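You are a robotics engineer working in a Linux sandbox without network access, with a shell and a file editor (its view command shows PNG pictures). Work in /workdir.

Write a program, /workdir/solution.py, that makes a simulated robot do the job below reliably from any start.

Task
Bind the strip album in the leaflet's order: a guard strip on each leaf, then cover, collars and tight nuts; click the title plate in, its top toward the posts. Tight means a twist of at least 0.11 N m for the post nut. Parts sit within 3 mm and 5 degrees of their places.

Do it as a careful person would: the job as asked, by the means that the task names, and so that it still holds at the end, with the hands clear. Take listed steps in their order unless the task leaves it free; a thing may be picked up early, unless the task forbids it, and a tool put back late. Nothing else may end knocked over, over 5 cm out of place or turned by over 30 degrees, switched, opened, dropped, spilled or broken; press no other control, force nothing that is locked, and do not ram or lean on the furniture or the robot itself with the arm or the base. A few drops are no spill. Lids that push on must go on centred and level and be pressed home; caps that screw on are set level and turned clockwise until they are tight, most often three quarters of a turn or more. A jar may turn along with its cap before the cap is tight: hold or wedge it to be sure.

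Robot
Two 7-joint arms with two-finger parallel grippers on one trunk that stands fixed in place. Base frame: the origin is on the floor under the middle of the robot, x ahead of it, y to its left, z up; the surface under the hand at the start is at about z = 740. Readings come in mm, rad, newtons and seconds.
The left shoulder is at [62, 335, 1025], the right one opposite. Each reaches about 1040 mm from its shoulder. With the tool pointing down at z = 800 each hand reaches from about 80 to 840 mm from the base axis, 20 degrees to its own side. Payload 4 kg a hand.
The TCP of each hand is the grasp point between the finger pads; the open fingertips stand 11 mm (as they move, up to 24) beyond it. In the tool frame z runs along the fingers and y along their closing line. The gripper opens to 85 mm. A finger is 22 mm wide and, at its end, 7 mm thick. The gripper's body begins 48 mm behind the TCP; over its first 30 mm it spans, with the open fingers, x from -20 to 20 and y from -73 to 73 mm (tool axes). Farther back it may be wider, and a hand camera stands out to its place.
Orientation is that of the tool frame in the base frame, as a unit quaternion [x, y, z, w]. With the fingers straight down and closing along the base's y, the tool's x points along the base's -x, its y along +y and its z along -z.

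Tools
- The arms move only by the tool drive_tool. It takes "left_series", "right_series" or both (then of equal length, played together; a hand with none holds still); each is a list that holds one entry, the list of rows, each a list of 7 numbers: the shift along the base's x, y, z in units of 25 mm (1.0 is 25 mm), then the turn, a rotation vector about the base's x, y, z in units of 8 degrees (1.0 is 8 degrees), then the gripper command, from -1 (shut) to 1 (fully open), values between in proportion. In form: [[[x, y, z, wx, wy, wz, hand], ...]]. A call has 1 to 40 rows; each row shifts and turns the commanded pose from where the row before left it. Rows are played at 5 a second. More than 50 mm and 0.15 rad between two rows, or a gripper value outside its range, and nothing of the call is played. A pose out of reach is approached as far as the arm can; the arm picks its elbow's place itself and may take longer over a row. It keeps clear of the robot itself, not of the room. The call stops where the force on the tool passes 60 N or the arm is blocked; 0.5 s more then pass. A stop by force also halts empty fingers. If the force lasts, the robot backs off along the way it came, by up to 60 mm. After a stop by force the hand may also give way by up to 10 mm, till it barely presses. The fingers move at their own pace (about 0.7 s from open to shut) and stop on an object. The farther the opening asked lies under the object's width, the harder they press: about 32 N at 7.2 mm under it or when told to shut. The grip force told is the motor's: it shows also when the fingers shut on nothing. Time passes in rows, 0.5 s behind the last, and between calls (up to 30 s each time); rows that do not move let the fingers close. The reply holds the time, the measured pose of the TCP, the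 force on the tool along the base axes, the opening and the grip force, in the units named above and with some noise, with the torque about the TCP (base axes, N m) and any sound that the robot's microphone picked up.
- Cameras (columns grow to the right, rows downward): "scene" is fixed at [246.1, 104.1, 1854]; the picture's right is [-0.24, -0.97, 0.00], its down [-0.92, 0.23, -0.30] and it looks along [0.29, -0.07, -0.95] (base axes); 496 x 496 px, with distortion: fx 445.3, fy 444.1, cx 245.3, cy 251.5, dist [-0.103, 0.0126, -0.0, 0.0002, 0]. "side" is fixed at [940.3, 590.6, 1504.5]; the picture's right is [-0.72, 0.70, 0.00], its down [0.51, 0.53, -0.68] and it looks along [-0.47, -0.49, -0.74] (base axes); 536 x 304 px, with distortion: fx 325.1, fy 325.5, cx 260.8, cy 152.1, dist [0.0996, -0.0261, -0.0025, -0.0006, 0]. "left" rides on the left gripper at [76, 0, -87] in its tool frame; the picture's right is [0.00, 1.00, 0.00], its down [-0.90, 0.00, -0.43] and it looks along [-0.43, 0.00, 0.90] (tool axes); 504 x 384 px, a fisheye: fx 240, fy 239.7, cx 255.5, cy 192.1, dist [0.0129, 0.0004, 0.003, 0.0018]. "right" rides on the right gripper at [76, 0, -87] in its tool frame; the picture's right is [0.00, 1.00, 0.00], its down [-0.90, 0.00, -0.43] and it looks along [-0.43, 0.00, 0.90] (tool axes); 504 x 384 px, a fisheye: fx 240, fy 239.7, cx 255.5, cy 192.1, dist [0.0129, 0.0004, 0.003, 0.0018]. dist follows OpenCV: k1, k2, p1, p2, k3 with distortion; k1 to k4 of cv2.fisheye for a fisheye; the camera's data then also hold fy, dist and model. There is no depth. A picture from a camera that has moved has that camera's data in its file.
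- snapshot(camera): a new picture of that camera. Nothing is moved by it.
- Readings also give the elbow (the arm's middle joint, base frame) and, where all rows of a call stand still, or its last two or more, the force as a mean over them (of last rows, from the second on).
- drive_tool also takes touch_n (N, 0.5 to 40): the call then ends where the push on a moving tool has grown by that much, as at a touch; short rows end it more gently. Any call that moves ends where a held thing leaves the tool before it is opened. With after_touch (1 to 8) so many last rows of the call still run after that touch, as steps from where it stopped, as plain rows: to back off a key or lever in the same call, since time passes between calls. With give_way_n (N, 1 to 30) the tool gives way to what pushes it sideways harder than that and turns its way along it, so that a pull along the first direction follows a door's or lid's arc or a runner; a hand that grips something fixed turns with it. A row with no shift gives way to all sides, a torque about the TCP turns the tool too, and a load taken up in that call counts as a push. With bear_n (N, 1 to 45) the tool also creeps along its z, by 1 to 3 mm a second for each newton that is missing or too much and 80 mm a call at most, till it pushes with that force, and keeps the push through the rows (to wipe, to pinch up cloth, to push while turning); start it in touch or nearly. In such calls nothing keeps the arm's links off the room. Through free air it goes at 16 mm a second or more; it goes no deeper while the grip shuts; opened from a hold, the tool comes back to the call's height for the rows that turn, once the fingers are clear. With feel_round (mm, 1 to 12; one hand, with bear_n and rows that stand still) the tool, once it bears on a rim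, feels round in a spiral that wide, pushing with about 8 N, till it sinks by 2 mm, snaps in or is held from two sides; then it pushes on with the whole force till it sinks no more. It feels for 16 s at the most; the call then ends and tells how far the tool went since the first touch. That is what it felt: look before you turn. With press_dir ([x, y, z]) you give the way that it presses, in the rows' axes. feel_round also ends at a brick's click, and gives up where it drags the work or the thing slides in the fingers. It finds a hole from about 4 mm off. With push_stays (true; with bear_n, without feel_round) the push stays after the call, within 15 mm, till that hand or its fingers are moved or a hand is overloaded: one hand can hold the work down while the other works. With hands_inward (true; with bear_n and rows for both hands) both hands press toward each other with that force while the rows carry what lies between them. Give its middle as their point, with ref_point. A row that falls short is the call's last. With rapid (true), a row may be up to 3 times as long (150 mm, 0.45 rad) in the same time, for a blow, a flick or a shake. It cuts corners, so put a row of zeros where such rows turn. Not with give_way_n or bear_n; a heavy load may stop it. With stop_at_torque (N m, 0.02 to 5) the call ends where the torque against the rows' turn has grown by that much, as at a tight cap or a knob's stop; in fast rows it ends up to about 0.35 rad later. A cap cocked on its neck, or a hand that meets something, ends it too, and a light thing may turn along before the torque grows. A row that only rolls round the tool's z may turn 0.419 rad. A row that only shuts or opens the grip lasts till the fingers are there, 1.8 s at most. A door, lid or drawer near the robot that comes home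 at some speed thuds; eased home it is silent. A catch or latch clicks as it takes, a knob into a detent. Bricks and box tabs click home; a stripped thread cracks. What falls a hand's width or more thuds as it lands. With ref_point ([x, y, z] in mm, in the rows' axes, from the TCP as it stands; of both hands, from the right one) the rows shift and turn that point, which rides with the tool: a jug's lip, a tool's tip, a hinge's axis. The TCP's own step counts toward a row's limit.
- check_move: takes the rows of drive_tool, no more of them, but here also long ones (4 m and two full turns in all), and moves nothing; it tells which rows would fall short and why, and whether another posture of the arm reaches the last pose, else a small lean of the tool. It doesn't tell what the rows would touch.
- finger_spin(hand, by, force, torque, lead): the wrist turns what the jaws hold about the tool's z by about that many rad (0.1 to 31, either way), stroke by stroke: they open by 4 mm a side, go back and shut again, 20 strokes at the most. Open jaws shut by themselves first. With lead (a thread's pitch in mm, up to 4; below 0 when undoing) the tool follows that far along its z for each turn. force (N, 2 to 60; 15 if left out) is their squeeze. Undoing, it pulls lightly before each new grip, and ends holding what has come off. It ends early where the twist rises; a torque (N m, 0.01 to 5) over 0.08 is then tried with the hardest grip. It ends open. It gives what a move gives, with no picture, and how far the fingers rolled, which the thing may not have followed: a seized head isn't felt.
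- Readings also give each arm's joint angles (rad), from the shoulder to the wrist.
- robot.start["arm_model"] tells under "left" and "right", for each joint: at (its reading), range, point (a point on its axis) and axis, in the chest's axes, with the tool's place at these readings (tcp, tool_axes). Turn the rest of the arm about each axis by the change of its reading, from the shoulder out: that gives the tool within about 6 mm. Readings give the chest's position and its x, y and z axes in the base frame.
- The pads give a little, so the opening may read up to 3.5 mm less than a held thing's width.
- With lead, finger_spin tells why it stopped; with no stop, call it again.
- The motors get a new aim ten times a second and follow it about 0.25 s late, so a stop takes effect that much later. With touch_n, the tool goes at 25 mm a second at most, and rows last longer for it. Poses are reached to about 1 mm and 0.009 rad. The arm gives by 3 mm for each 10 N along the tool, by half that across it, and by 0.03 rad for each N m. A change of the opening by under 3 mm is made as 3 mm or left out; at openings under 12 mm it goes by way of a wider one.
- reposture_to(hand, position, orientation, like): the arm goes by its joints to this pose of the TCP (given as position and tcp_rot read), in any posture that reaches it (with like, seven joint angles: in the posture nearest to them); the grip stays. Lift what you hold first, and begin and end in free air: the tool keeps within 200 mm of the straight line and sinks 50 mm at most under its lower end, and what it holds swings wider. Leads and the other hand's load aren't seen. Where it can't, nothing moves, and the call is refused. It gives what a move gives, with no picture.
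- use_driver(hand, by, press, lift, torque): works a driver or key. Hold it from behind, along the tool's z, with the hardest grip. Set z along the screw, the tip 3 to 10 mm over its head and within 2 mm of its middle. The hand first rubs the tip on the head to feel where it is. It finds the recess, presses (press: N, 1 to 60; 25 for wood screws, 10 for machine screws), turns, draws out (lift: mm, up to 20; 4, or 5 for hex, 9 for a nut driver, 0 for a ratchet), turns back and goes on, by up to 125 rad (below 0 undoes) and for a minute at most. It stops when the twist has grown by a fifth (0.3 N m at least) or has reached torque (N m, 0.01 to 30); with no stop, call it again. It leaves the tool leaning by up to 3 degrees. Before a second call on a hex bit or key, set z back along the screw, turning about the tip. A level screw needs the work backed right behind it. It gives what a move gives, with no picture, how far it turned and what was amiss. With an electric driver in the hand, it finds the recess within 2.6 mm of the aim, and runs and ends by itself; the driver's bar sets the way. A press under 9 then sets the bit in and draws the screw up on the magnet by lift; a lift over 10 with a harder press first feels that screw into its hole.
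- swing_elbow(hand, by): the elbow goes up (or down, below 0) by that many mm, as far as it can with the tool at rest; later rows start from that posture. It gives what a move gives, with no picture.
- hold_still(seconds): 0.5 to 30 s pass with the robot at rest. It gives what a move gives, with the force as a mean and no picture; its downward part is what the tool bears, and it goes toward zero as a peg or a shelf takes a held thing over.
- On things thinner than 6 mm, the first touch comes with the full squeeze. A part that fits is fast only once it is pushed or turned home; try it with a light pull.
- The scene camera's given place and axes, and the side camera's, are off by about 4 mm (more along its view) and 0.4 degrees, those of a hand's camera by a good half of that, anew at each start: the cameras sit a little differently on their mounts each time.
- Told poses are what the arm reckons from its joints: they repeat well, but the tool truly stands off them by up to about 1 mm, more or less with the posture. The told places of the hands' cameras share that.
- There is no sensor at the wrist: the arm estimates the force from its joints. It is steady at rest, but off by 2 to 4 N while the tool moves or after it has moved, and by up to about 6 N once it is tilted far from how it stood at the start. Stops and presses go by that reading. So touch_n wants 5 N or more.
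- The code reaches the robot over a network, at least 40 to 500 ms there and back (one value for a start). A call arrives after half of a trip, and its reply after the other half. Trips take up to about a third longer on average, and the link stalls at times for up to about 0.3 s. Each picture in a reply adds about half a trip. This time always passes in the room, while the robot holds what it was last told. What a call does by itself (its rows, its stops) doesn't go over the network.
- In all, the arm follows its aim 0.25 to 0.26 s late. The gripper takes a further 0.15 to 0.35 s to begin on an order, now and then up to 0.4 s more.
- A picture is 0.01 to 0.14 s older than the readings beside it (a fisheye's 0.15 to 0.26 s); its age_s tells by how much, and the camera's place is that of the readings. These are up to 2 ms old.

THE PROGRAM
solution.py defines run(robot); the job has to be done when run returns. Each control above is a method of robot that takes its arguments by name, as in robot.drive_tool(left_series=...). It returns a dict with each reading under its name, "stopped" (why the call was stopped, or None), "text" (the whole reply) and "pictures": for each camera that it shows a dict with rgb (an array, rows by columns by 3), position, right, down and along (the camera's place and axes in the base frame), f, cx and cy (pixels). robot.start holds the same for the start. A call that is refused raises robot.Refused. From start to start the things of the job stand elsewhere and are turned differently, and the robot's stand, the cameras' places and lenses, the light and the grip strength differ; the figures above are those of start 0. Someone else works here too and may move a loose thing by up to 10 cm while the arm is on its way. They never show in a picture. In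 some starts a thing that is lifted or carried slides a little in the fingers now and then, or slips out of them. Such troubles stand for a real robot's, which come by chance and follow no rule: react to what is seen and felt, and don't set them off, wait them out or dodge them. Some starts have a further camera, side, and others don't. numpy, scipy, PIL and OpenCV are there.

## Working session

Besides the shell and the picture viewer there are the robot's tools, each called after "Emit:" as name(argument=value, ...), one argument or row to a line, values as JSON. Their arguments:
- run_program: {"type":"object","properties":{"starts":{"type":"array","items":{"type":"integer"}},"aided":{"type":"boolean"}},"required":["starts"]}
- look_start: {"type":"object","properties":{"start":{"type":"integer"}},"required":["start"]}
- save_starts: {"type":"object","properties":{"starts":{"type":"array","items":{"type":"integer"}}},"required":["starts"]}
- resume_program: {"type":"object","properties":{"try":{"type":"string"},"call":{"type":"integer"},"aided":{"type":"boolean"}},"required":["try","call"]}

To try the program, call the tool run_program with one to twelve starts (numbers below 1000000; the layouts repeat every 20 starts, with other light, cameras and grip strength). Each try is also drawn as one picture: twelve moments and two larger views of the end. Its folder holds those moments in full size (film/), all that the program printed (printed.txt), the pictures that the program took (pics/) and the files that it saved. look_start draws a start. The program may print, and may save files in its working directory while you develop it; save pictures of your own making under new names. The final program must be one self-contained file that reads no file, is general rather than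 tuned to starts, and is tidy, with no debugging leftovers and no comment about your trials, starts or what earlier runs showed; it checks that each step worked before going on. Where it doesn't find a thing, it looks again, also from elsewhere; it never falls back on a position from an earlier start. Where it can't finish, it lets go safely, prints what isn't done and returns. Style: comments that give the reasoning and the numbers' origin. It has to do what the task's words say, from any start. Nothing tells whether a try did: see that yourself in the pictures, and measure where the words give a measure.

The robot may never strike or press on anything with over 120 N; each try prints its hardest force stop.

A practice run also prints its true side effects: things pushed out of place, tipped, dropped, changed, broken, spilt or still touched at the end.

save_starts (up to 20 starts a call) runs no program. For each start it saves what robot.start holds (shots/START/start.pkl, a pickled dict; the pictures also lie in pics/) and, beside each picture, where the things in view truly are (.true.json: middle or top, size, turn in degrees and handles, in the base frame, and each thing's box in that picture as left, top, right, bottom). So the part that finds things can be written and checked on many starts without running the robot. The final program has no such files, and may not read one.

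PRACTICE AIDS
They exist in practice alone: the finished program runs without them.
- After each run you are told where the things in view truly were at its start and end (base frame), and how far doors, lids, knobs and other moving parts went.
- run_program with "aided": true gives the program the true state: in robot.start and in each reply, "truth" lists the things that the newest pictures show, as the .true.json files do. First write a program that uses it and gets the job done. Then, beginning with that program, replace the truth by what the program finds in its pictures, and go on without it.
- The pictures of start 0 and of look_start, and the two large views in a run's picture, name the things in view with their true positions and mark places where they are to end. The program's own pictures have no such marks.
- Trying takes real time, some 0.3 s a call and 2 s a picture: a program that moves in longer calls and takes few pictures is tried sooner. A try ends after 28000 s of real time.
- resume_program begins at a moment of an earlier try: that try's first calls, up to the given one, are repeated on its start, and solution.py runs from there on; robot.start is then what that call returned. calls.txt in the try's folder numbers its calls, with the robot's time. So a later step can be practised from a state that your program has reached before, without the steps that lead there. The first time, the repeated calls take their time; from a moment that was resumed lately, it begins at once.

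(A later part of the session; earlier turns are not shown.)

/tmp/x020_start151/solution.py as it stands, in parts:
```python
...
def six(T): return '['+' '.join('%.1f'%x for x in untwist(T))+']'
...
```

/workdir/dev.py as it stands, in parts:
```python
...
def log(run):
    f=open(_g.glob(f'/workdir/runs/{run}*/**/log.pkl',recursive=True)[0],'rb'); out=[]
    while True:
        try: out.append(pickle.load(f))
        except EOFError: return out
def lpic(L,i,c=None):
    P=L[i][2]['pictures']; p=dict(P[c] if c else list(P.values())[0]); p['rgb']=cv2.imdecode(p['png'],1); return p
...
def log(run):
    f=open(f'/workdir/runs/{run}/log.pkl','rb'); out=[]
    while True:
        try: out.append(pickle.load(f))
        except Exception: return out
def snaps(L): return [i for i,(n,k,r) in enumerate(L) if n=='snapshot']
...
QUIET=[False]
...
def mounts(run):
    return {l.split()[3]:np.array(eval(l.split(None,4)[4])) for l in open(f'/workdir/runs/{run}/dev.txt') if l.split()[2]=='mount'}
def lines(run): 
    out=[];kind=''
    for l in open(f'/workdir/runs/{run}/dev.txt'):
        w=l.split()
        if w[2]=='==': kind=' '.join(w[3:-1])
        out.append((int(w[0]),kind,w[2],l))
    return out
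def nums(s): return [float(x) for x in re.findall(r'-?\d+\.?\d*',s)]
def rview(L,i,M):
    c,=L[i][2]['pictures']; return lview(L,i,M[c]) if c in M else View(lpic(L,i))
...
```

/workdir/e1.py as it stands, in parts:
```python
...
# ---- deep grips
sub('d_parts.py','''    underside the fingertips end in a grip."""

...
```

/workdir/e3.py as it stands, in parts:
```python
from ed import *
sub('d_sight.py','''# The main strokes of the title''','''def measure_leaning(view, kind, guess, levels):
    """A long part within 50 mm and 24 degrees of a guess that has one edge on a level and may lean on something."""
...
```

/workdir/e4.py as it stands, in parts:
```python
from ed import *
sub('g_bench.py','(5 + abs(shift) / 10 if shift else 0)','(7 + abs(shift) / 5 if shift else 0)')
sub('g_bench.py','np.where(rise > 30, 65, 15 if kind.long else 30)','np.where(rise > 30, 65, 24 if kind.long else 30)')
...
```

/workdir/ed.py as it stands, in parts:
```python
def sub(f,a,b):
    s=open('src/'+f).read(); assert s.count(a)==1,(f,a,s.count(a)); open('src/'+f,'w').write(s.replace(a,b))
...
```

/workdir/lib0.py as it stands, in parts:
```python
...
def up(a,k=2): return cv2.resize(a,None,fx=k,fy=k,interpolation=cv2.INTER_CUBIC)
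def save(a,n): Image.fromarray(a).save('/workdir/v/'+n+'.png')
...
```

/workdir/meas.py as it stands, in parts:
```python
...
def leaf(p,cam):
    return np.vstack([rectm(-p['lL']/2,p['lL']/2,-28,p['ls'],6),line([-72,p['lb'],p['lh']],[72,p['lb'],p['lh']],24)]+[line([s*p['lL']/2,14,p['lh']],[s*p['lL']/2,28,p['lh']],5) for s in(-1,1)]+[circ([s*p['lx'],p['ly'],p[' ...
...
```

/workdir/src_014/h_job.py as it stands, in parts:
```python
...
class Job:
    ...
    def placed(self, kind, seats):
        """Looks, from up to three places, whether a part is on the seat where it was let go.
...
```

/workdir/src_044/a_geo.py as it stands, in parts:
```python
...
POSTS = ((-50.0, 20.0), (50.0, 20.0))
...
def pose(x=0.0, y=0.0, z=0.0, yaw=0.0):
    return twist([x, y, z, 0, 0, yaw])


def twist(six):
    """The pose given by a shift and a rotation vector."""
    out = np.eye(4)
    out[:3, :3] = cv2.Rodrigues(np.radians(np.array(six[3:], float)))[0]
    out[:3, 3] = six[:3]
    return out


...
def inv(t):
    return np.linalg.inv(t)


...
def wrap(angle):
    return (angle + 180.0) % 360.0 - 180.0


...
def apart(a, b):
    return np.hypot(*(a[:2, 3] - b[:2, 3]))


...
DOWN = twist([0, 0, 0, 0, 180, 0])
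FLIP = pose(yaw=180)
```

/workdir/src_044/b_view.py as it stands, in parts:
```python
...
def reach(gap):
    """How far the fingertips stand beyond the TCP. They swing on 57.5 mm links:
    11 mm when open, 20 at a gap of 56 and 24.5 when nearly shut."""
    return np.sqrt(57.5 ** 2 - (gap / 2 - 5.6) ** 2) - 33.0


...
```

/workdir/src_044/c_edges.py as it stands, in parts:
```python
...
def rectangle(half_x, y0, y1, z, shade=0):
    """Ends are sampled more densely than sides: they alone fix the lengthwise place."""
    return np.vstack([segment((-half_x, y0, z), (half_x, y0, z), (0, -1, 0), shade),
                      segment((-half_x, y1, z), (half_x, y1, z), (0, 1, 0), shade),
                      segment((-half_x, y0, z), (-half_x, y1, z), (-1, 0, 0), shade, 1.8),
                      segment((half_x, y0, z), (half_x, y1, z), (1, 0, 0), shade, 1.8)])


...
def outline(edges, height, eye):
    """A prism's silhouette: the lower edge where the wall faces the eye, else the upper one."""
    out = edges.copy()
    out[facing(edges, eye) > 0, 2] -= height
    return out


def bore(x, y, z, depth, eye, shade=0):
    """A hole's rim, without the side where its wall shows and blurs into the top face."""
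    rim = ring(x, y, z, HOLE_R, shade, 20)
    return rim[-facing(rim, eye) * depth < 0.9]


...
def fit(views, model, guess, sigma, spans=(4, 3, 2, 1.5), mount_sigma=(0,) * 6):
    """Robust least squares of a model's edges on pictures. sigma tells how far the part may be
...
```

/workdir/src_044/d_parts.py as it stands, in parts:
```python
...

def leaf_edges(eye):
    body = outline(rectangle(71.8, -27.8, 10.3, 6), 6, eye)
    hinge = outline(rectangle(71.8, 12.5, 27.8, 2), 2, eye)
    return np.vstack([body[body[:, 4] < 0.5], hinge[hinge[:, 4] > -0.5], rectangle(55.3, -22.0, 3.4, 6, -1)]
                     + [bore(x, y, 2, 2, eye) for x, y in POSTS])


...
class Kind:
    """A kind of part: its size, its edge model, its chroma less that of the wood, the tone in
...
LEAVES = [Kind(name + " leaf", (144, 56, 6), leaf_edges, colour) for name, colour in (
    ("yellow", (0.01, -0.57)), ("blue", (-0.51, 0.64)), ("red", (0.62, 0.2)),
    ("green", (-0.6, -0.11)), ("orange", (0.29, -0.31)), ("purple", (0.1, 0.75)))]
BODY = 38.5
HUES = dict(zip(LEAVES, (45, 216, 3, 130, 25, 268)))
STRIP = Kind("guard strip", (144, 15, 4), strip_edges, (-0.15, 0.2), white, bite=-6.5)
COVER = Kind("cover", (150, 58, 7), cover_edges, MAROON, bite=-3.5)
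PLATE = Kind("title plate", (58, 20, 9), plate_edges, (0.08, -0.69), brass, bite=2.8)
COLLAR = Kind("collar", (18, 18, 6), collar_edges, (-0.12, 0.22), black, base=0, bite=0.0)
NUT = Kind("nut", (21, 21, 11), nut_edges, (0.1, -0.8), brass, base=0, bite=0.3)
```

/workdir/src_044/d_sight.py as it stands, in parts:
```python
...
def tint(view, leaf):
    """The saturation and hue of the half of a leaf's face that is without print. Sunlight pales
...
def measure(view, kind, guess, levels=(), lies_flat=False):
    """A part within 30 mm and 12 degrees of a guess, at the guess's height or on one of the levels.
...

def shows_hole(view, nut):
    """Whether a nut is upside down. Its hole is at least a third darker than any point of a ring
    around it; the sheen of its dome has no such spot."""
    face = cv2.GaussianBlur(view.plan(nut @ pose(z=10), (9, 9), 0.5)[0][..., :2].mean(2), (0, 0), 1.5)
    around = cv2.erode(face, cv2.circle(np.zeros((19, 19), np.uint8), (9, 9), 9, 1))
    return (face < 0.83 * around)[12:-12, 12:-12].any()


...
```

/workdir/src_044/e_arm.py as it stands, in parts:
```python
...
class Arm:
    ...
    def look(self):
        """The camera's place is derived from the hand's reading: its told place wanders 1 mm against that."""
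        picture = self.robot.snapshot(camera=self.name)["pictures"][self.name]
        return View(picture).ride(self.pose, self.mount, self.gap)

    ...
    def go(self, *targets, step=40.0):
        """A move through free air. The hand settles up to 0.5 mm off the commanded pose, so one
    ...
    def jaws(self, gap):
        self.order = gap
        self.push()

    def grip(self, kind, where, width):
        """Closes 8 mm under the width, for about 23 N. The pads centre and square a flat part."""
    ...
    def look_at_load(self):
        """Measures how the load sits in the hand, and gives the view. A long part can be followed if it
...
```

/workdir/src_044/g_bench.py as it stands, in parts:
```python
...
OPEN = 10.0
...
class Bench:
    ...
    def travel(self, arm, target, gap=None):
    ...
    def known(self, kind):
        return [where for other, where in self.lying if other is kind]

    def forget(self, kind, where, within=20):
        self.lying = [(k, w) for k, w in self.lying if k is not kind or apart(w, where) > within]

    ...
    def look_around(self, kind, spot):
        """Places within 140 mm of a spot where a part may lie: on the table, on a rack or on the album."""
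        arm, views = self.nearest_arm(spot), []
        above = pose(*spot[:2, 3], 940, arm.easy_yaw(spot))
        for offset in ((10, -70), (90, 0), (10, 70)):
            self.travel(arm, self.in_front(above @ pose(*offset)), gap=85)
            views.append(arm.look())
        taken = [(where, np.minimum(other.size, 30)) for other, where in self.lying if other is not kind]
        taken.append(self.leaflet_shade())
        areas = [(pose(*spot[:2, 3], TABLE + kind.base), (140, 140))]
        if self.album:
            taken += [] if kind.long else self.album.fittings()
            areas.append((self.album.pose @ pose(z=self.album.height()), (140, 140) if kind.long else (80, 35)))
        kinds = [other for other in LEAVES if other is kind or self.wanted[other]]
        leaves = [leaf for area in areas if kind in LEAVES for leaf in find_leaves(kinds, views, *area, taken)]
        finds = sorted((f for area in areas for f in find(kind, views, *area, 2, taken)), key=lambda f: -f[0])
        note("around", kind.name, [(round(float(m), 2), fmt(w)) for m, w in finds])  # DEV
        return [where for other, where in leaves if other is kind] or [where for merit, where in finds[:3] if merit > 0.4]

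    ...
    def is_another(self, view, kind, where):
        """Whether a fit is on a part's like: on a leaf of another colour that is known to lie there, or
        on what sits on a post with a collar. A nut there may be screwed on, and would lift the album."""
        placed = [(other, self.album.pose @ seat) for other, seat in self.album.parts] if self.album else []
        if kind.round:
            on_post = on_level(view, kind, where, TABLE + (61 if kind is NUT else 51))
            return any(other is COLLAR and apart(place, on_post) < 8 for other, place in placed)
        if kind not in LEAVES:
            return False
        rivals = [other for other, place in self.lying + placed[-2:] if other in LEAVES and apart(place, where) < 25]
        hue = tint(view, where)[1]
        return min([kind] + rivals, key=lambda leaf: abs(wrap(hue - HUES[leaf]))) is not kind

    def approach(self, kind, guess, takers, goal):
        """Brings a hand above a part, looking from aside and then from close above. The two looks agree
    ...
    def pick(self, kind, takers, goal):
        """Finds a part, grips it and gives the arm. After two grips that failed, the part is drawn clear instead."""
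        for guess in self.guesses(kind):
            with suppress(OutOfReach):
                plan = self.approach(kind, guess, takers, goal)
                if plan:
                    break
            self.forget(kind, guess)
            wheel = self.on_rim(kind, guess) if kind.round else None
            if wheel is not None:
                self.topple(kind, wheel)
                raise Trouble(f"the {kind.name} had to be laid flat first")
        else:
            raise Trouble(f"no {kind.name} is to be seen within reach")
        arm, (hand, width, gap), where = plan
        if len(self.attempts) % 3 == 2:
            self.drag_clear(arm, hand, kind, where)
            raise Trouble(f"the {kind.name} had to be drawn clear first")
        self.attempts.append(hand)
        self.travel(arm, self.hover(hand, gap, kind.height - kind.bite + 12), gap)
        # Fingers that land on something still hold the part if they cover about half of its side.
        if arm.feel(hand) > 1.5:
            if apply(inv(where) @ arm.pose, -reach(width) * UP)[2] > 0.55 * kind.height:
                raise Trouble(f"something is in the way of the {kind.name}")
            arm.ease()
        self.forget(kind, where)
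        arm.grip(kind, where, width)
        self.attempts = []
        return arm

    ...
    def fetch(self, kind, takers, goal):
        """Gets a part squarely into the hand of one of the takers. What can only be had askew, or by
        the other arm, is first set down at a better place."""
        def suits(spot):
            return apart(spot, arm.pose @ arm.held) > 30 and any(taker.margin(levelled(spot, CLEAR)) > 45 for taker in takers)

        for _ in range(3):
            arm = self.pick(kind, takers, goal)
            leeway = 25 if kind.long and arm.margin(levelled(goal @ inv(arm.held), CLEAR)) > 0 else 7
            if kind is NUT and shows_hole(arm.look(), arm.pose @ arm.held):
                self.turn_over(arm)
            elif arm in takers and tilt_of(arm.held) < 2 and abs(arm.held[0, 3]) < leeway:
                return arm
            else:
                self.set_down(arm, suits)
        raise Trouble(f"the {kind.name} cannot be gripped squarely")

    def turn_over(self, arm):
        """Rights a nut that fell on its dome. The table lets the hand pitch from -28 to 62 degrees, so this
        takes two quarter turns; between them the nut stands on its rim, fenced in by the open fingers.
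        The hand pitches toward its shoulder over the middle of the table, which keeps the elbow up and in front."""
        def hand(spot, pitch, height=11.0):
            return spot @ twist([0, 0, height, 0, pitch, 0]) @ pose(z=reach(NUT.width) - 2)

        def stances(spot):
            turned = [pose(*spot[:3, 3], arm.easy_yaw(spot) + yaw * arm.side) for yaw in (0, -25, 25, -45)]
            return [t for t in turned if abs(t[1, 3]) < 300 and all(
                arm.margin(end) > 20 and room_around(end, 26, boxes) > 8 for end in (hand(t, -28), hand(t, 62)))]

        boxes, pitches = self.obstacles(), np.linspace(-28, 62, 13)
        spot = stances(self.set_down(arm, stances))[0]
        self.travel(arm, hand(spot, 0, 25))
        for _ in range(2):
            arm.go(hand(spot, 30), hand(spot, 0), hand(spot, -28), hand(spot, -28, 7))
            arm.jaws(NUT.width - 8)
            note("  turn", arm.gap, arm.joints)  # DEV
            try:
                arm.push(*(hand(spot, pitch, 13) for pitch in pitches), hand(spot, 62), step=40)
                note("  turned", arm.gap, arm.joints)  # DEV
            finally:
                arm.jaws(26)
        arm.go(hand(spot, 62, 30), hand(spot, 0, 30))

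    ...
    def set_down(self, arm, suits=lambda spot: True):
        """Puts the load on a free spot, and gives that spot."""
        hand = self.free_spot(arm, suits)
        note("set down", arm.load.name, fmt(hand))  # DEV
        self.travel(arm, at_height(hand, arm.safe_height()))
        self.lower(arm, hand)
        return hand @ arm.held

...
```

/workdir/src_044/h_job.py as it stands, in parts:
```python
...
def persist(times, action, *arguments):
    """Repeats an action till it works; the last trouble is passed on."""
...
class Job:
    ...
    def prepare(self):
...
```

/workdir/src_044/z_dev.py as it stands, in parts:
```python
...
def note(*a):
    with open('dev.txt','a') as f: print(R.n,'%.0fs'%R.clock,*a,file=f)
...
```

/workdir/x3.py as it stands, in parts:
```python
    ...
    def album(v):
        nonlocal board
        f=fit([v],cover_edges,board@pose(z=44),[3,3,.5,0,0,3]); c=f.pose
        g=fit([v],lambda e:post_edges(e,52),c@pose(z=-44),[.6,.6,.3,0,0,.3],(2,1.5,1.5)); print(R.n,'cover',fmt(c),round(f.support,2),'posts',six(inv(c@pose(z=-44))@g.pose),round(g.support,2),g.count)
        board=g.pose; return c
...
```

View /workdir/v/s.png

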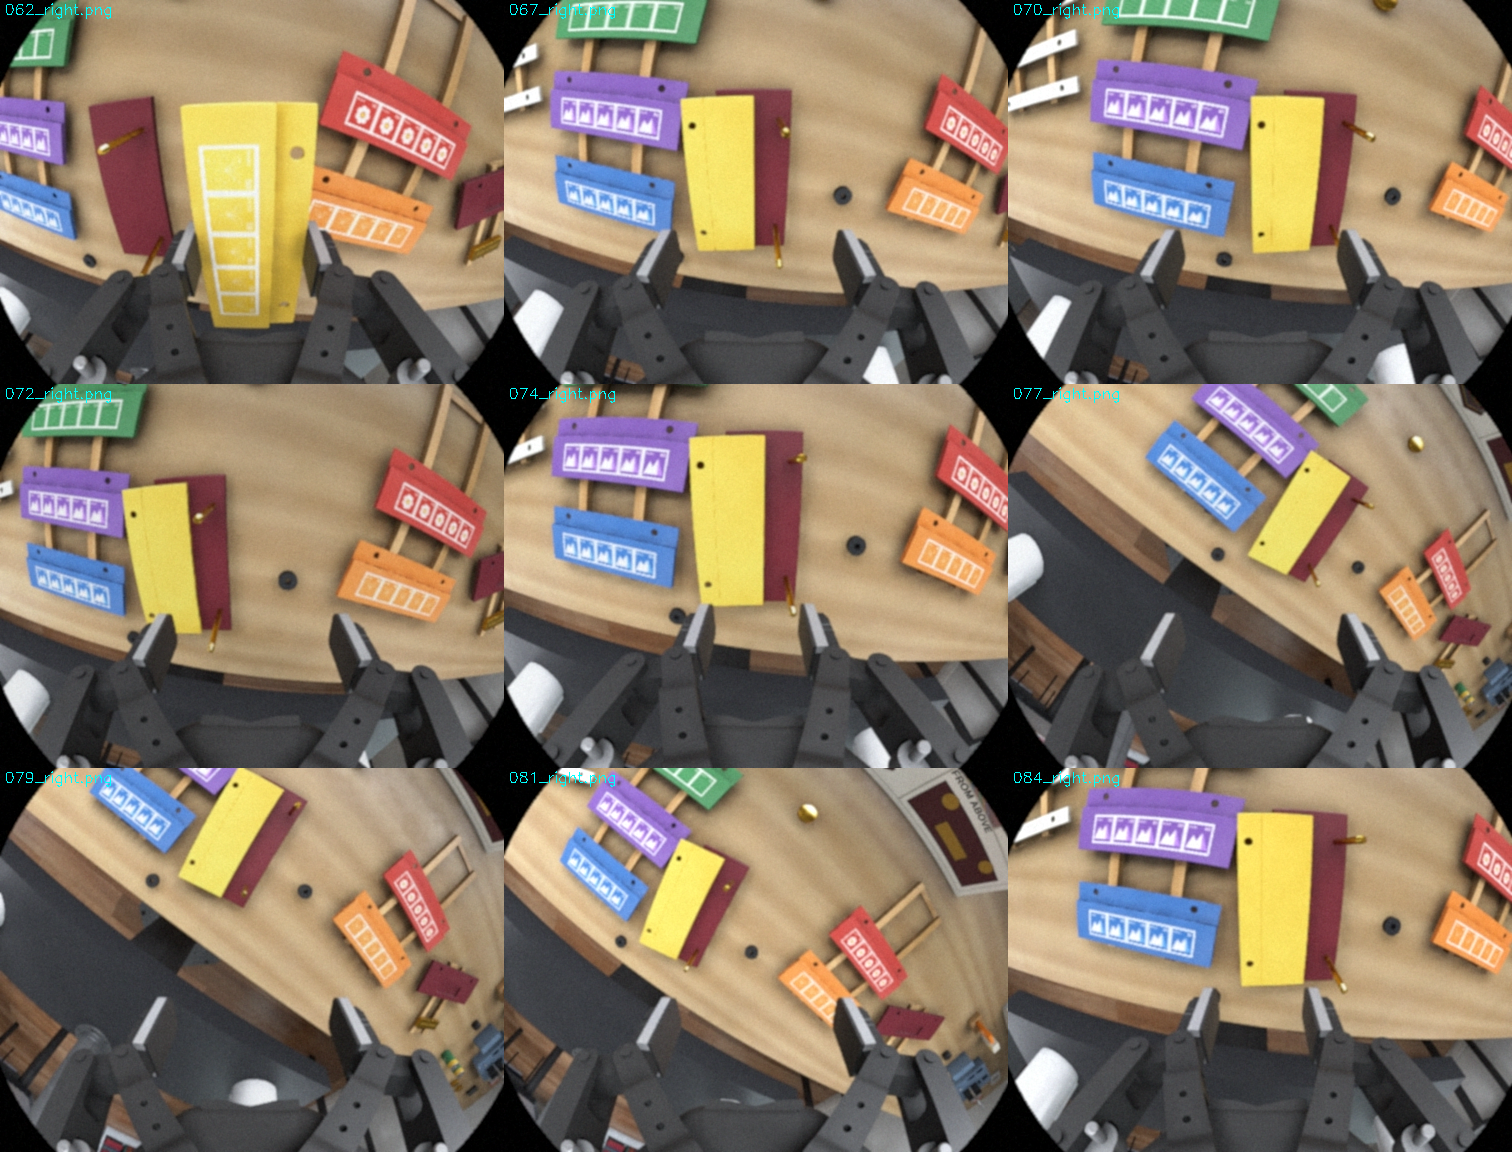

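```bash
cd /workdir && grep -n "DEV" src/g_bench.py | cut -c1-170; cat > e_tmp.py <<'E'
from ed import *
sub('d_parts.py','''def leaf_edges(eye):
    body = outline(rectangle(71.8, -27.8, 10.3, 6), 6, eye)
    hinge = outline(rectangle(71.8, 12.5, 27.8, 2), 2, eye)
    return np.vstack([body[body[:, 4] < 0.5], hinge[hinge[:, 4] > -0.5], rectangle(55.3, -22.0, 3.4, 6, -1)]
                     + [bore(x, y, 2, 2, eye) for x, y in POSTS])
''','''PRINT = rectangle(55.3, -22.0, 3.4, 6, -1)


def leaf_edges(eye):
    body = outline(rectangle(71.8, -27.8, 10.3, 6), 6, eye)
    hinge = outline(rectangle(71.8, 12.5, 27.8, 2), 2, eye)
    return np.vstack([body[body[:, 4] < 0.5], hinge[hinge[:, 4] > -0.5], PRINT] + [bore(x, y, 2, 2, eye) for x, y in POSTS])


def leaf_back_edges(eye):
    rim = rectangle(71.8, -27.8, 27.8, 6)
    hinge = rim[:, 1] > 10.3
    return np.vstack([outline(rim[~hinge], 6, eye), outline(rim[hinge], 2, eye)] + [bore(x, y, 6, 2, eye) for x, y in POSTS])
''')
sub('d_parts.py','''HUES = dict(zip(LEAVES, (45, 216, 3, 130, 25, 268)))
''','''HUES = dict(zip(LEAVES, (45, 216, 3, 130, 25, 268)))
# A leaf that fell on its face is a kind of its own, under the same name.
BACKS = {leaf: Kind(leaf.name, leaf.size, leaf_back_edges, leaf.colour) for leaf in LEAVES}
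HUES.update({back: HUES[leaf] for leaf, back in BACKS.items()})
''')
sub('g_bench.py','''        return [where for other, where in self.lying if other is kind]''','''        return [where for other, where in self.lying if other.name == kind.name]''')
sub('g_bench.py','''for k, w in self.lying if k is not kind or apart''','''for k, w in self.lying if k.name != kind.name or apart''')
sub('g_bench.py','''for other, where in self.lying if other is not kind]
        taken.append''','''for other, where in self.lying if other.name != kind.name]
        taken.append''')
sub('g_bench.py','''        if kind not in LEAVES:
            return False
        rivals = [other for other, place in self.lying + placed[-2:] if other in LEAVES and apart(place, where) < 25]
        hue = tint(view, where)[1]
''','''        if kind not in HUES:
            return False
        hue = tint(view, where)[1]
        if kind not in LEAVES:
            return abs(wrap(hue - HUES[kind])) > 35 or shows_print(view, where)
        rivals = [other for other, place in self.lying + placed[-2:] if other in LEAVES and apart(place, where) < 25]
''')
sub('g_bench.py','''                plan = self.approach(kind, guess, takers, goal)
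                if plan:
''','''                plan = self.approach(kind, guess, takers, goal)
                if not plan and kind in BACKS:
                    plan = self.approach(BACKS[kind], guess, self.arms, goal)
                    kind = BACKS[kind] if plan else kind
                if plan:
''')
sub('g_bench.py','''            arm = self.pick(kind, takers, goal)
            leeway''','''            arm = self.pick(kind, takers, goal)
            if arm.load is not kind:
                arm = self.hand_over(arm, kind)
            leeway''')
sub('g_bench.py','''    def turn_over(self, arm):''','''    def hand_over(self, giver, kind):
        """Rights a leaf that fell on its face. The hands roll till they point at each other, high enough for their
        bodies to pass the posts, and the empty one takes the leaf beside the other's fingers. Gives that arm."""
        taker = empty = next(arm for arm in self.arms if arm is not giver)
        middle = pose(400, 0, 920, 180)
        self.travel(giver, middle)
        giver.go(middle @ twist([0, 0, 0, 90 * giver.side, 0, 0]))
        giver.look_at_load()
        part = giver.pose @ giver.held @ pose(z=kind.height) @ DOWN
        along = (inv(part) @ giver.pose)[0, 3]
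        hand = part @ pose(along - np.copysign(36, along), 0, kind.bite + reach(kind.width))
        hand = max((hand, hand @ FLIP), key=lambda t: t[:3, 0] @ middle[:3, 0])
        taker.order = kind.width + 2 * OPEN
        try:
            taker.go(hand @ pose(z=120), hand @ pose(z=30))
            taker.go(hand, step=8)
            taker.grip(kind, part, kind.width)
            note('  handed', six(giver.held), six(taker.held), taker.gap, giver.joints, taker.joints, R.last['left_force'], R.last['right_force'])  # DEV
            empty = giver
        finally:
            empty.load = None
            empty.jaws(85)
            empty.go(empty.aim @ pose(z=120))
        return taker

    def turn_over(self, arm):''')
sub('d_sight.py','''def shows_hole(view, nut):''','''def shows_print(view, leaf):
    """Whether a leaf is face up. The frame of its print then has a support of 0.7 or more; grain gives up to 0.2."""
    note('  print', [round(fit([view], lambda eye: PRINT, where, [1.5, 1.5, 0, 0, 0, 1]).support, 2) for where in (leaf, leaf @ FLIP)])  # DEV
    return any(fit([view], lambda eye: PRINT, where, [1.5, 1.5, 0, 0, 0, 1]).support > 0.45 for where in (leaf, leaf @ FLIP))


def shows_hole(view, nut):''')
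E
python e_tmp.py; cat > xh.py <<'E'
def experiment(job):
    b=job.bench; job.prepare()
    for n in range(2):
        kind,seats=job.todo[0]
        arm=b.fetch(kind,b.arms,job.album.pose); arm=b.hand_over(arm,BACKS[kind]); b.set_down(arm); note('FLIPPED')
        persist(4,job.add,kind,seats); note('OK',kind.name); job.todo.pop(0); job.todo.pop(0)
    for kind in (COVER,PLATE):
        arm=b.fetch(kind,b.arms,job.album.pose)
        other=[a for a in b.arms if a is not arm][0]
        m=pose(400,0,920,180); b.travel(arm,m); arm.go(m@twist([0,0,0,90*arm.side,0,0]))
        other.go(m@twist([0,0,0,90*other.side,0,0])@pose(20,0,70)); other.look(); other.go(other.aim@pose(z=100)); b.set_down(arm)
E
./x.sh < xh.py; grep -n "def approach" -A45 src/g_bench.py | grep DEV
```

```text
105:            note("leaflet", fmt(self.leaflet))  # DEV
117:                note("survey", kind.name, [(round(float(m), 2), fmt(w)) for m, w in finds])  # DEV
149:        note("around", kind.name, [(round(float(m), 2), fmt(w)) for m, w in finds])  # DEV
255:        note("  plan", *[(o[1].name, fmt(o[2].hand), six(inv(where) @ o[2].hand), round(float(o[0]), 1), o[2].gap) for o in [min(options, key=lambda o: o[0])]][0])  #
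269:            note("  title", round(float(lead), 2))  # DEV
317:            note("  agree", fmt(guess), round(apart(first, guess), 1))  # DEV
361:        note("  wheel", fmt(wheel.pose), round(wheel.support, 2))  # DEV
398:        note("  drag", six(inv(flat) @ paths[best, 2]), lack[best].round(2))  # DEV
443:            note("  turn", arm.gap, arm.joints)  # DEV
446:                note("  turned", arm.gap, arm.joints)  # DEV
490:        note("set down", arm.load.name, fmt(hand))  # DEV
2003 solution.py
319-            note("  agree", fmt(guess), round(apart(first, guess), 1))  # DEV
```

Emit:
run_program(
  starts=[18,5],
  aided=true,
)

```text
start 18: the program ran to its end; ended at 200 s after 61 calls; force stops 0; side effects: none; picture: runs/046_start18/film.png
truly, at the start (base frame, mm): album back board middle [410.0, -41.0, 773.0], turned -170.0 degrees; yellow album leaf middle [597.0, -263.0, 753.0], turned -96.0 degrees; guard strip middle [456.0, 262.0, 752.0], turned -81.0 degrees; blue album leaf middle [370.0, 104.0, 753.0], turned -93.0 degrees; guard strip middle [500.0, 270.0, 752.0], turned -81.0 degrees; red album leaf middle [511.0, -254.0, 753.0], turned -96.0 degrees; guard strip middle [545.0, 277.0, 752.0], turned -81.0 degrees; green album leaf middle [544.0, 94.0, 753.0], turned -93.0 degrees; guard strip middle [589.0, 284.0, 752.0], turned -81.0 degrees; orange album leaf middle [424.0, -245.0, 753.0], turned -96.0 degrees; guard strip middle [633.0, 291.0, 752.0], turned -81.0 degrees; purple album leaf middle [457.0, 99.0, 753.0], turned -93.0 degrees; guard strip middle [678.0, 299.0, 752.0], turned -81.0 degrees; album cover middle [482.0, -425.0, 753.0], turned -65.0 degrees; post collar middle [405.0, -124.0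, 743.0], turned 20.0 degrees; post collar middle [298.0, 32.0, 743.0], turned -132.0 degrees
truly, at the end (base frame, mm): album back board middle [410.0, -41.0, 773.0], turned -170.0 degrees; yellow album leaf middle [368.0, 306.0, 743.0], turned -122.0 degrees; guard strip middle [456.0, 262.0, 752.0], turned -81.0 degrees; blue album leaf middle [370.0, 104.0, 753.0], turned -93.0 degrees; guard strip middle [500.0, 270.0, 752.0], turned -81.0 degrees; red album leaf middle [511.0, -254.0, 753.0], turned -96.0 degrees; guard strip middle [545.0, 277.0, 752.0], turned -81.0 degrees; green album leaf middle [544.0, 94.0, 753.0], turned -93.0 degrees; guard strip middle [589.0, 284.0, 752.0], turned -81.0 degrees; orange album leaf middle [424.0, -245.0, 753.0], turned -96.0 degrees; guard strip middle [633.0, 291.0, 752.0], turned -81.0 degrees; purple album leaf middle [457.0, 99.0, 753.0], turned -93.0 degrees; guard strip middle [678.0, 299.0, 752.0], turned -81.0 degrees; album cover middle [482.0, -425.0, 753.0], turned -65.0 degrees; post collar middle [405.0, -124.0, 743.0], turned 20.0 degrees; post collar middle [298.0, 32.0, 743.0], turned -132.0 degrees
Stopped: the left arm fell short. Not done: yellow leaf, guard strip, blue leaf, guard strip, red leaf, guard strip, green leaf, guard strip, orange leaf, guard strip, purple leaf, guard strip, cover, title plate, collar, collar, nut, nut.

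start 5: the program ran to its end; ended at 519 s after 203 calls; force stops 0; side effects: none; picture: runs/046_start5/film.png
truly, at the start (base frame, mm): album back board middle [440.0, 29.0, 773.0], turned -92.0 degrees; yellow album leaf middle [460.0, -138.0, 753.0], turned -85.0 degrees; guard strip middle [404.0, 427.0, 752.0], turned -99.0 degrees; blue album leaf middle [301.0, 219.0, 753.0], turned -94.0 degrees; guard strip middle [448.0, 420.0, 752.0], turned -99.0 degrees; red album leaf middle [374.0, -144.0, 753.0], turned -85.0 degrees; guard strip middle [492.0, 413.0, 752.0], turned -99.0 degrees; green album leaf middle [475.0, 208.0, 753.0], turned -94.0 degrees; guard strip middle [537.0, 405.0, 752.0], turned -99.0 degrees; orange album leaf middle [287.0, -151.0, 753.0], turned -85.0 degrees; guard strip middle [581.0, 398.0, 752.0], turned -99.0 degrees; purple album leaf middle [388.0, 214.0, 753.0], turned -94.0 degrees; guard strip middle [626.0, 390.0, 752.0], turned -99.0 degrees; album cover middle [527.0, -376.0, 753.0], turned -104.0 degrees; post collar middle [500.0, 143.0, 743.0], turned 128.0 degrees; post collar middle [379.0, 13.0, 743.0], turned -112.0 degrees
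truly, at the end (base frame, mm): album back board middle [439.0, 28.0, 773.0], turned -92.0 degrees; yellow album leaf middle [439.0, 27.0, 751.0], turned -92.0 degrees; guard strip middle [404.0, 427.0, 752.0], turned -99.0 degrees; blue album leaf middle [440.0, 28.0, 757.0], turned -92.0 degrees; guard strip middle [448.0, 420.0, 752.0], turned -99.0 degrees; red album leaf middle [373.0, -145.0, 753.0], turned -85.0 degrees; guard strip middle [492.0, 413.0, 752.0], turned -99.0 degrees; green album leaf middle [476.0, 208.0, 753.0], turned -94.0 degrees; guard strip middle [537.0, 405.0, 752.0], turned -99.0 degrees; orange album leaf middle [287.0, -151.0, 753.0], turned -85.0 degrees; guard strip middle [581.0, 398.0, 752.0], turned -99.0 degrees; purple album leaf middle [389.0, 214.0, 753.0], turned -94.0 degrees; guard strip middle [626.0, 390.0, 752.0], turned -99.0 degrees; album cover middle [309.0, 78.0, 743.0], turned 0.0 degrees; post collar middle [379.0, 13.0, 743.0], turned -112.0 degrees; title plate middle [308.0, -10.0, 744.0], turned -154.0 degrees
```

```bash
cd /workdir; tail -12 runs/046_start18/dev.txt | cut -c1-260; echo; awk '$1>=44' runs/046_start5/dev.txt | cut -c1-230 | grep -v "plan\|mount" | head -60; python - <<'E'
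from dev import *
L=log('046_start18')
for i in range(46,len(L)):
    n,k,r=L[i]
    if 'left_position' in r: print(i,n,list(k)[0],r['left_position'],r['left_joint angles'],r['left_finger_gap'],r['stopped'],r['text'].split('\n')[0][:150])
E
```

```text
42 136s   agree [597.5 -263.8 749.7 y-95.7 t0.0] 0.9
42 136s   plan right [603.0 -264.4 761.2 y-95.7 t0.0] [-0.0 5.5 11.5 0.0 0.0 -0.0] -0.5 77.0
44 139s   feel right [-0.2 0.6 -0.1 0.0 -0.2 0.1] False
45 142s   grip right yellow leaf 56.0 [0.2 0.0 -12.2 0.0 0.0 0.0]
48 149s   load [0.2 0.4 -1.2 0.6 -0.6 0.2] 0.87 56.0
51 157s   grip left yellow leaf 55.7 [-36.5 -0.0 -11.5 0.0 0.0 180.0]
51 157s   handed [0.3 0.4 -13.4 0.6 -0.6 0.2] [-36.5 -0.0 -11.5 0.0 0.0 180.0] 55.7 [-0.75, 1.766, -1.306, 2.145, -0.386, 0.168, 0.703] [-0.295, 1.152, -0.384, 2.272, -1.531, 1.216, 1.794] [-0.2, 0.4, 3.2] [1.8, -1.6, -0.2]
53 160s set down yellow leaf [587.9 -134.3 751.5 y0.2 t0.0]
55 170s   astray left [-125.6   85.3   42.7   36.4   44.3   93.1]
56 177s STOPPED the left arm fell short
56 177s set down yellow leaf [348.0 274.8 751.5 y-122.3 t0.0]
59 194s   feel left [-0.6 0.2 8.6 -0.1 -0.1 0.3] True

45 135s   load [0.6 0.4 -1.0 -0.0 -0.8 0.0] 0.88 56.1
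48 143s   grip left yellow leaf 56.1 [-35.1 -0.0 -11.8 -0.0 -0.0 -180.0]
48 143s   handed [0.7 0.4 -12.5 -0.0 -0.8 0.0] [-35.1 -0.0 -11.8 -0.0 -0.0 -180.0] 56.1 [-0.148, 1.086, -0.267, 2.161, -1.571, 1.333, 1.658] [-0.134, 1.094, -0.183, 2.29, -1.573, 1.405, 1.805] [0.0, 2.6, 2.3] [-0.6, 2.7, -5.0]
50 146s set down yellow leaf [315.2 57.6 751.8 y90.4 t0.0]
52 157s   astray left [-1.1 -0.6 -0.9 -0.  -0.2 -0. ]
54 165s   feel left [-0.2 0.2 8.0 -0.0 -0.2 -0.1] True
55 166s FLIPPED
55 166s == yellow leaf 0
58 170s   measure yellow leaf [315.9 21.7 740.6 y-90.1 t5.5] 0.62 289
58 170s   leaning yellow leaf [315.9 21.7 740.4 y-90.1 t6.1] 0.62 290
60 174s   measure yellow leaf [315.4 21.5 738.9 y-90.1 t1.1] 1.0 191
60 174s   print [0.0, 0.0]
60 174s   print [0.0, 0.0]
62 176s   measure yellow leaf [315.5 21.4 739.3 y-90.2 t0.7] 1.0 187
62 176s   print [0.0, 0.0]
62 176s   print [0.0, 0.0]
62 176s   agree [315.5 21.3 740.1 y-90.2 t0.0] 0.2
64 180s   feel left [-0.4 -0.3 0.0 -0.2 0.2 0.1] False
65 182s   grip left yellow leaf 56.1 [0.9 -0.0 -20.0 0.0 0.0 180.0]
68 190s   load [0.9 -0.1 0.2 -1.1 0.7 -0.2] 0.92 56.1
71 198s   grip right yellow leaf 56.1 [36.1 0.0 -11.7 0.0 0.0 0.0]
71 198s   handed [0.0 0.1 -19.8 -1.2 -1.8 179.8] [36.1 0.0 -11.7 0.0 0.0 0.0] 56.1 [-0.227, 1.115, -0.379, 2.161, -1.553, 1.232, 1.665] [-0.216, 1.066, -0.271, 2.066, -1.491, 1.318, 1.527] [-0.7, 3.4, -0.5] [-0.2, 1.7, -2.6]
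73 201s set down yellow leaf [343.5 83.7 751.7 y175.6 t0.0]
76 218s   feel right [0.1 0.2 8.4 0.0 -0.1 0.1] True
79 222s   measure yellow leaf [305.7 86.4 739.9 y175.4 t1.9] 0.99 289
81 225s   measure yellow leaf [305.9 86.4 740.2 y175.4 t1.2] 0.99 269
81 225s   agree [305.9 86.3 740.0 y175.5 t0.0] 0.1
83 228s   feel right [-0.0 0.0 0.3 0.2 0.2 -0.2] False
84 230s   grip right yellow leaf 38.4 [0.4 8.7 -24.6 0.0 0.0 0.0]
86 235s   load [-0.3 0.4 0.2 -0.4 -0.2 -0.2] 0.97 38.4
86 235s   measure back board [440.1 28.5 740.2 y-91.8 t0.0] 0.98 183
86 235s   track [0.1 -0.2 0.2 0.0 0.0 -0.0] posts [0.0 -0.0 0.2 0.0 0.0 0.0] 0.98 207
88 237s   load [-0.1 -0.1 0.0 -0.3 0.0 -0.0] 1.0 38.4
91 241s   load [-0.1 -0.0 0.4 -0.3 0.2 0.0] 0.96 38.4
91 241s   entered 60.9
92 246s   wriggle [-0.0 -0.4 1.1 -0.2 -0.1 0.0]
93 250s   feel right [0.9 -0.3 1.5 -0.3 0.0 0.0] False
95 252s   astray right [ 0.3 -0.3  1.6 -0.2  0.1  0. ]
98 256s   measure yellow leaf [439.5 27.7 748.1 y-91.6 t1.3] 0.98 287
98 256s   track [0.8 -0.5 -0.2 0.0 0.0 0.1] posts [-0.4 0.3 0.1 0.0 0.0 -0.2] 0.89 149
98 256s OK yellow leaf
101 265s   measure blue leaf [302.8 218.7 749.5 y-93.9 t0.3] 1.0 288
102 272s   astray left [ 1.4 -0.8  0.1  0.  -0.   0. ]
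104 273s   measure blue leaf [302.5 218.9 750.0 y-94.0 t0.7] 0.98 285
104 273s   agree [302.5 218.9 750.0 y-94.0 t0.0] 0.3
106 277s   feel left [0.0 -0.2 -0.0 0.0 -0.0 0.1] False
107 279s   grip left blue leaf 56.1 [-0.0 -0.0 -11.8 -0.0 -0.0 -180.0]
110 287s   load [-0.1 0.1 -0.7 -0.7 0.7 -0.0] 0.9 56.1
113 295s   grip right blue leaf 56.1 [35.5 0.0 -11.7 0.0 0.0 0.0]
113 295s   handed [0.1 -0.1 -12.5 -1.0 -1.1 180.0] [35.5 0.0 -11.7 0.0 0.0 0.0] 56.1 [-0.574, 1.382, -0.892, 2.152, -1.377, 0.667, 1.599] [0.059, 1.04, 0.077, 2.072, -1.6, 1.62, 1.532] [1.3, 3.0, -1.0] [-0.8, 1.6, -1.9]
115 298s set down blue leaf [341.7 85.0 751.7 y164.5 t0.0]
118 316s   feel right [0.0 -0.2 8.2 -0.1 0.2 0.1] True
119 317s FLIPPED
119 317s == blue leaf 0
121 320s   measure blue leaf [306.8 93.9 742.4 y164.7 t4.3] 0.59 289
121 320s   leaning blue leaf [306.9 93.9 742.3 y164.7 t5.1] 0.6 288
123 322s   measure blue leaf [307.2 94.3 740.8 y164.7 t1.8] 0.95 190
123 322s   print [0.0, 0.0]
123 322s   print [0.0, 0.0]
125 324s   measure blue leaf [307.5 94.2 740.6 y164.8 t0.1] 0.97 187
46 drive_tool right_series [299.3, 519.5, 950.0] [-0.447, 0.115, 0.253, 2.08, -0.037, 0.951, 0.714] 85.1 None clock: 145.9
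47 drive_tool right_series [299.4, 519.4, 950.0] [-0.447, 0.115, 0.253, 2.08, -0.037, 0.951, 0.714] 85.1 None clock: 149.2
49 drive_tool left_series [364.5, 47.9, 918.2] [-0.361, 1.14, -0.34, 2.267, -1.433, 1.241, 1.756] 76.4 None clock: 153.5
50 drive_tool left_series [364.0, 18.3, 918.9] [-0.295, 1.15, -0.384, 2.272, -1.531, 1.216, 1.794] 76.4 None clock: 155.1
51 drive_tool left_series [363.8, 18.3, 919.0] [-0.295, 1.152, -0.384, 2.272, -1.531, 1.216, 1.794] 55.7 None clock: 157.1
52 drive_tool right_series [363.8, 18.3, 918.9] [-0.295, 1.152, -0.384, 2.272, -1.531, 1.216, 1.794] 55.7 None clock: 158.7
53 drive_tool right_series [363.8, 18.2, 918.9] [-0.295, 1.152, -0.384, 2.272, -1.531, 1.216, 1.794] 55.7 None clock: 160.4
54 drive_tool right_series [363.8, 18.3, 918.9] [-0.295, 1.152, -0.384, 2.272, -1.531, 1.216, 1.794] 55.7 None clock: 165.8
55 drive_tool left_series [462.0, -49.5, 886.0] [0.379, 1.382, -0.728, 0.377, 0.024, 2.054, 0.613] 55.7 None clock: 170.1
56 drive_tool left_series [336.3, 34.8, 927.6] [-0.389, 0.726, -0.712, 2.136, -0.916, 0.763, -0.201] 55.7 None clock: 177.4
57 drive_tool left_series [348.7, 275.3, 914.6] [-0.066, 0.173, -0.281, 2.162, 0.063, 0.815, -1.267] 55.7 None clock: 182.3
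58 drive_tool left_series [348.4, 274.8, 793.9] [0.065, 0.478, -0.155, 2.33, 0.208, 0.347, -1.41] 55.7 None clock: 190.9
59 drive_tool left_series [348.5, 275.1, 760.1] [0.115, 0.583, -0.089, 2.356, 0.232, 0.213, -1.429] 55.7 stopped in row 14 (left hand): the force on the tool changed by as much as was asked; the commanded pose now lies on the row's line, as far along as the tool got clock: 194.4
60 drive_tool left_series [348.5, 275.1, 760.1] [0.115, 0.583, -0.089, 2.354, 0.232, 0.213, -1.429] 65.5 None clock: 195.9
61 drive_tool left_series [298.9, 520.1, 949.7] [-1.672, 0.346, -1.248, 2.047, 0.384, 1.018, 0.234] 65.5 None clock: 199.5
```

View /workdir/runs/046_start5/film.png

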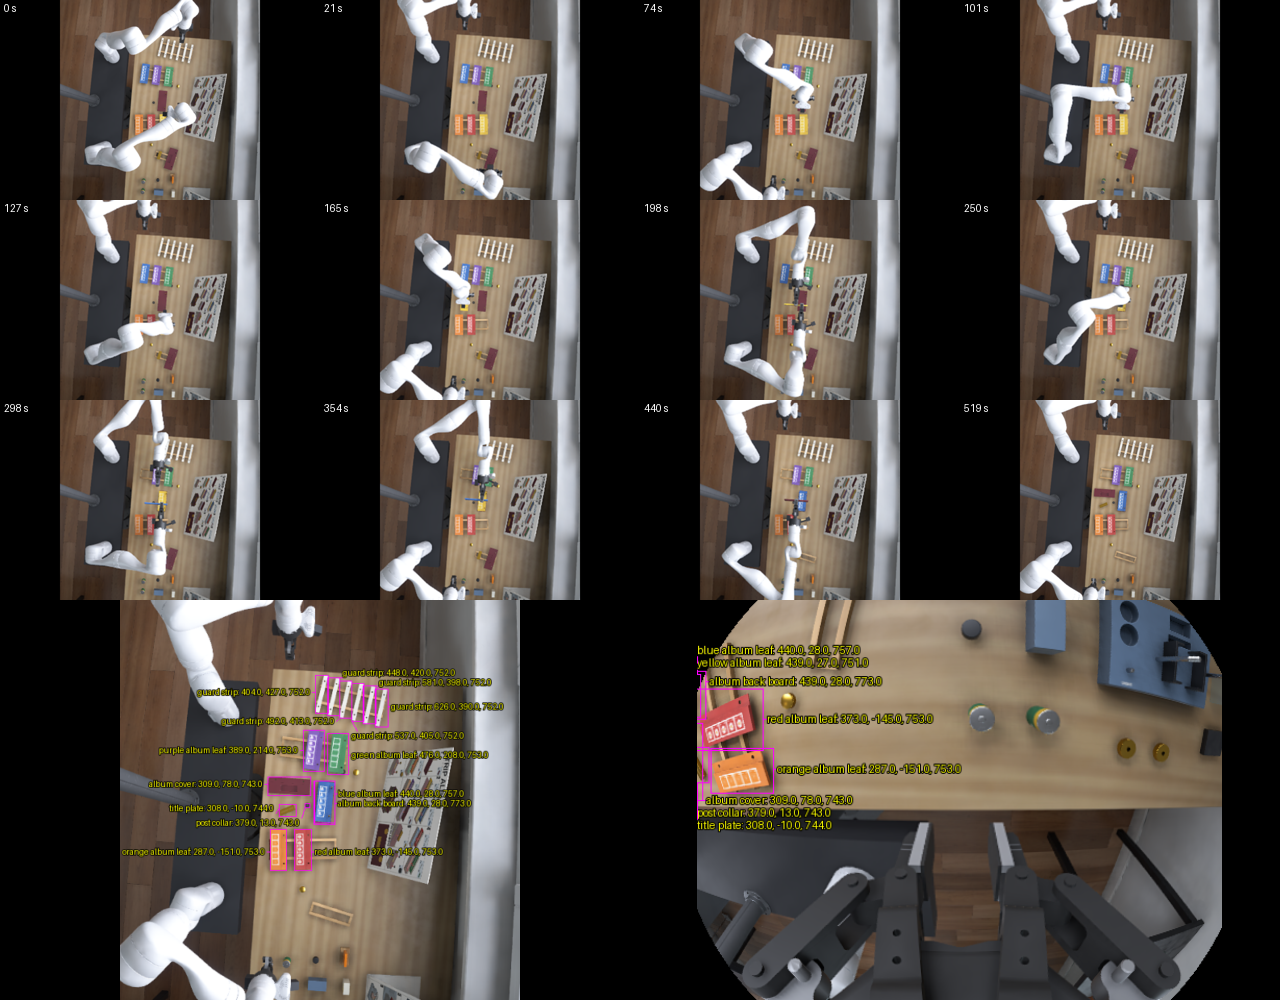

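```bash
cd /workdir && python - <<'E'
from dev import *
L=log('046_start5'); S=snaps(L)
print(S[-10:],[list(L[i][2]['pictures']) for i in S[-10:]])
ims=[up(lpic(L,i)['rgb'][40:330,100:420],2) for i in S[-8:] if 'left' in L[i][2]['pictures']][-2:]
save(np.hstack(ims),'s')
E
```

```text
[153, 156, 162, 165, 167, 174, 184, 186, 188, 195] [['left'], ['left'], ['left'], ['right'], ['right'], ['left'], ['right'], ['right'], ['right'], ['left']]
```

View /workdir/v/s.png

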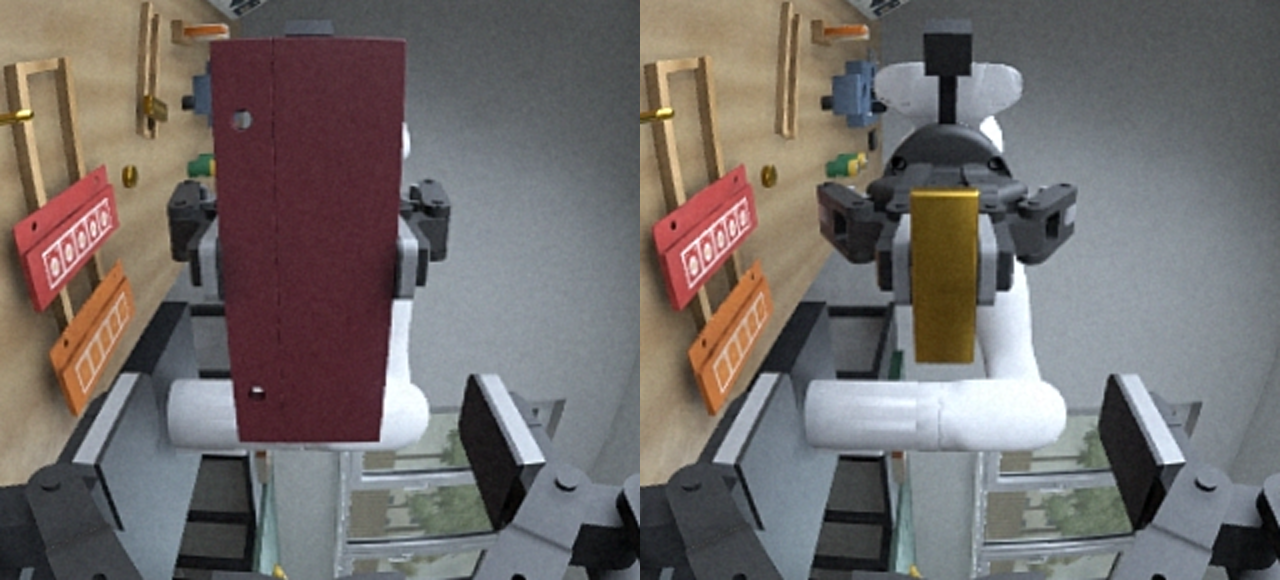

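```bash
cd /workdir && cat > t_face.py <<'E'
from dev import *
import glob,os
from multiprocessing import Pool
QUIET[0]=True
RECESS=rectangle(29.6, -19.5, 1.6, 7)
def one(run):
    try:
        L=log(run); M=mounts(run); ls=lines(run)
    except Exception as e: return None
    out=[];seq=[];cur=[]
    for i,kind,w,l in ls:
        if w=='title': cur.append(nums(l)[-1])
        elif cur and w!='astray': seq.append(cur); cur=[]
    gripped=False
    for i,kind,w,l in ls:
        if kind=='cover' and w=='grip': gripped=True
        if kind=='cover' and w=='measure' and ' cover ' in l and not gripped:
            x,y,z,yaw,t,s,n=nums(l.split('cover')[1])
            if s<.68: continue
            v=rview(L,i,M); f=measure(v,COVER,pose(x,y,z,yaw),[750])
            a=fit([v],lambda e:RECESS,f.pose,[1,1,0,0,0,1],(3,2,1.5)).support
            b=fit([v],lambda e:RECESS,f.pose@pose(38,-4),[1,1,0,0,0,1],(3,2,1.5)).support
            out.append((round(s,2),round(float(a),2),round(float(b),2)))
    return run,seq,out
runs=[os.path.basename(d) for p in ('035','039','040') for d in sorted(glob.glob(f'runs/{p}_start*'))]
with Pool(4) as p: res=[r for r in p.map(one,runs) if r]
S=[s for r in res for s in r[1]]
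print('title views',Counter(len(s) for s in S),[s for s in S if len(s)>2])
O=np.array([o for r in res for o in r[2]]); print(len(O))
for c in range(3): print(np.percentile(O[:,c],[0,3,10,50,90,97,100]).round(2))
E
time python t_face.py
```

```text
title views Counter({1: 70, 2: 5, 4: 1}) [[-0.06, -0.05, -0.15, -0.17]]
74
[0.7  0.84 0.88 0.92 0.96 0.96 0.98]
[0.72 0.75 0.77 0.88 0.95 0.98 1.  ]
[0.   0.   0.   0.   0.13 0.18 0.22]
real	0m4.689s
user	0m6.099s
sys	0m1.853s
```

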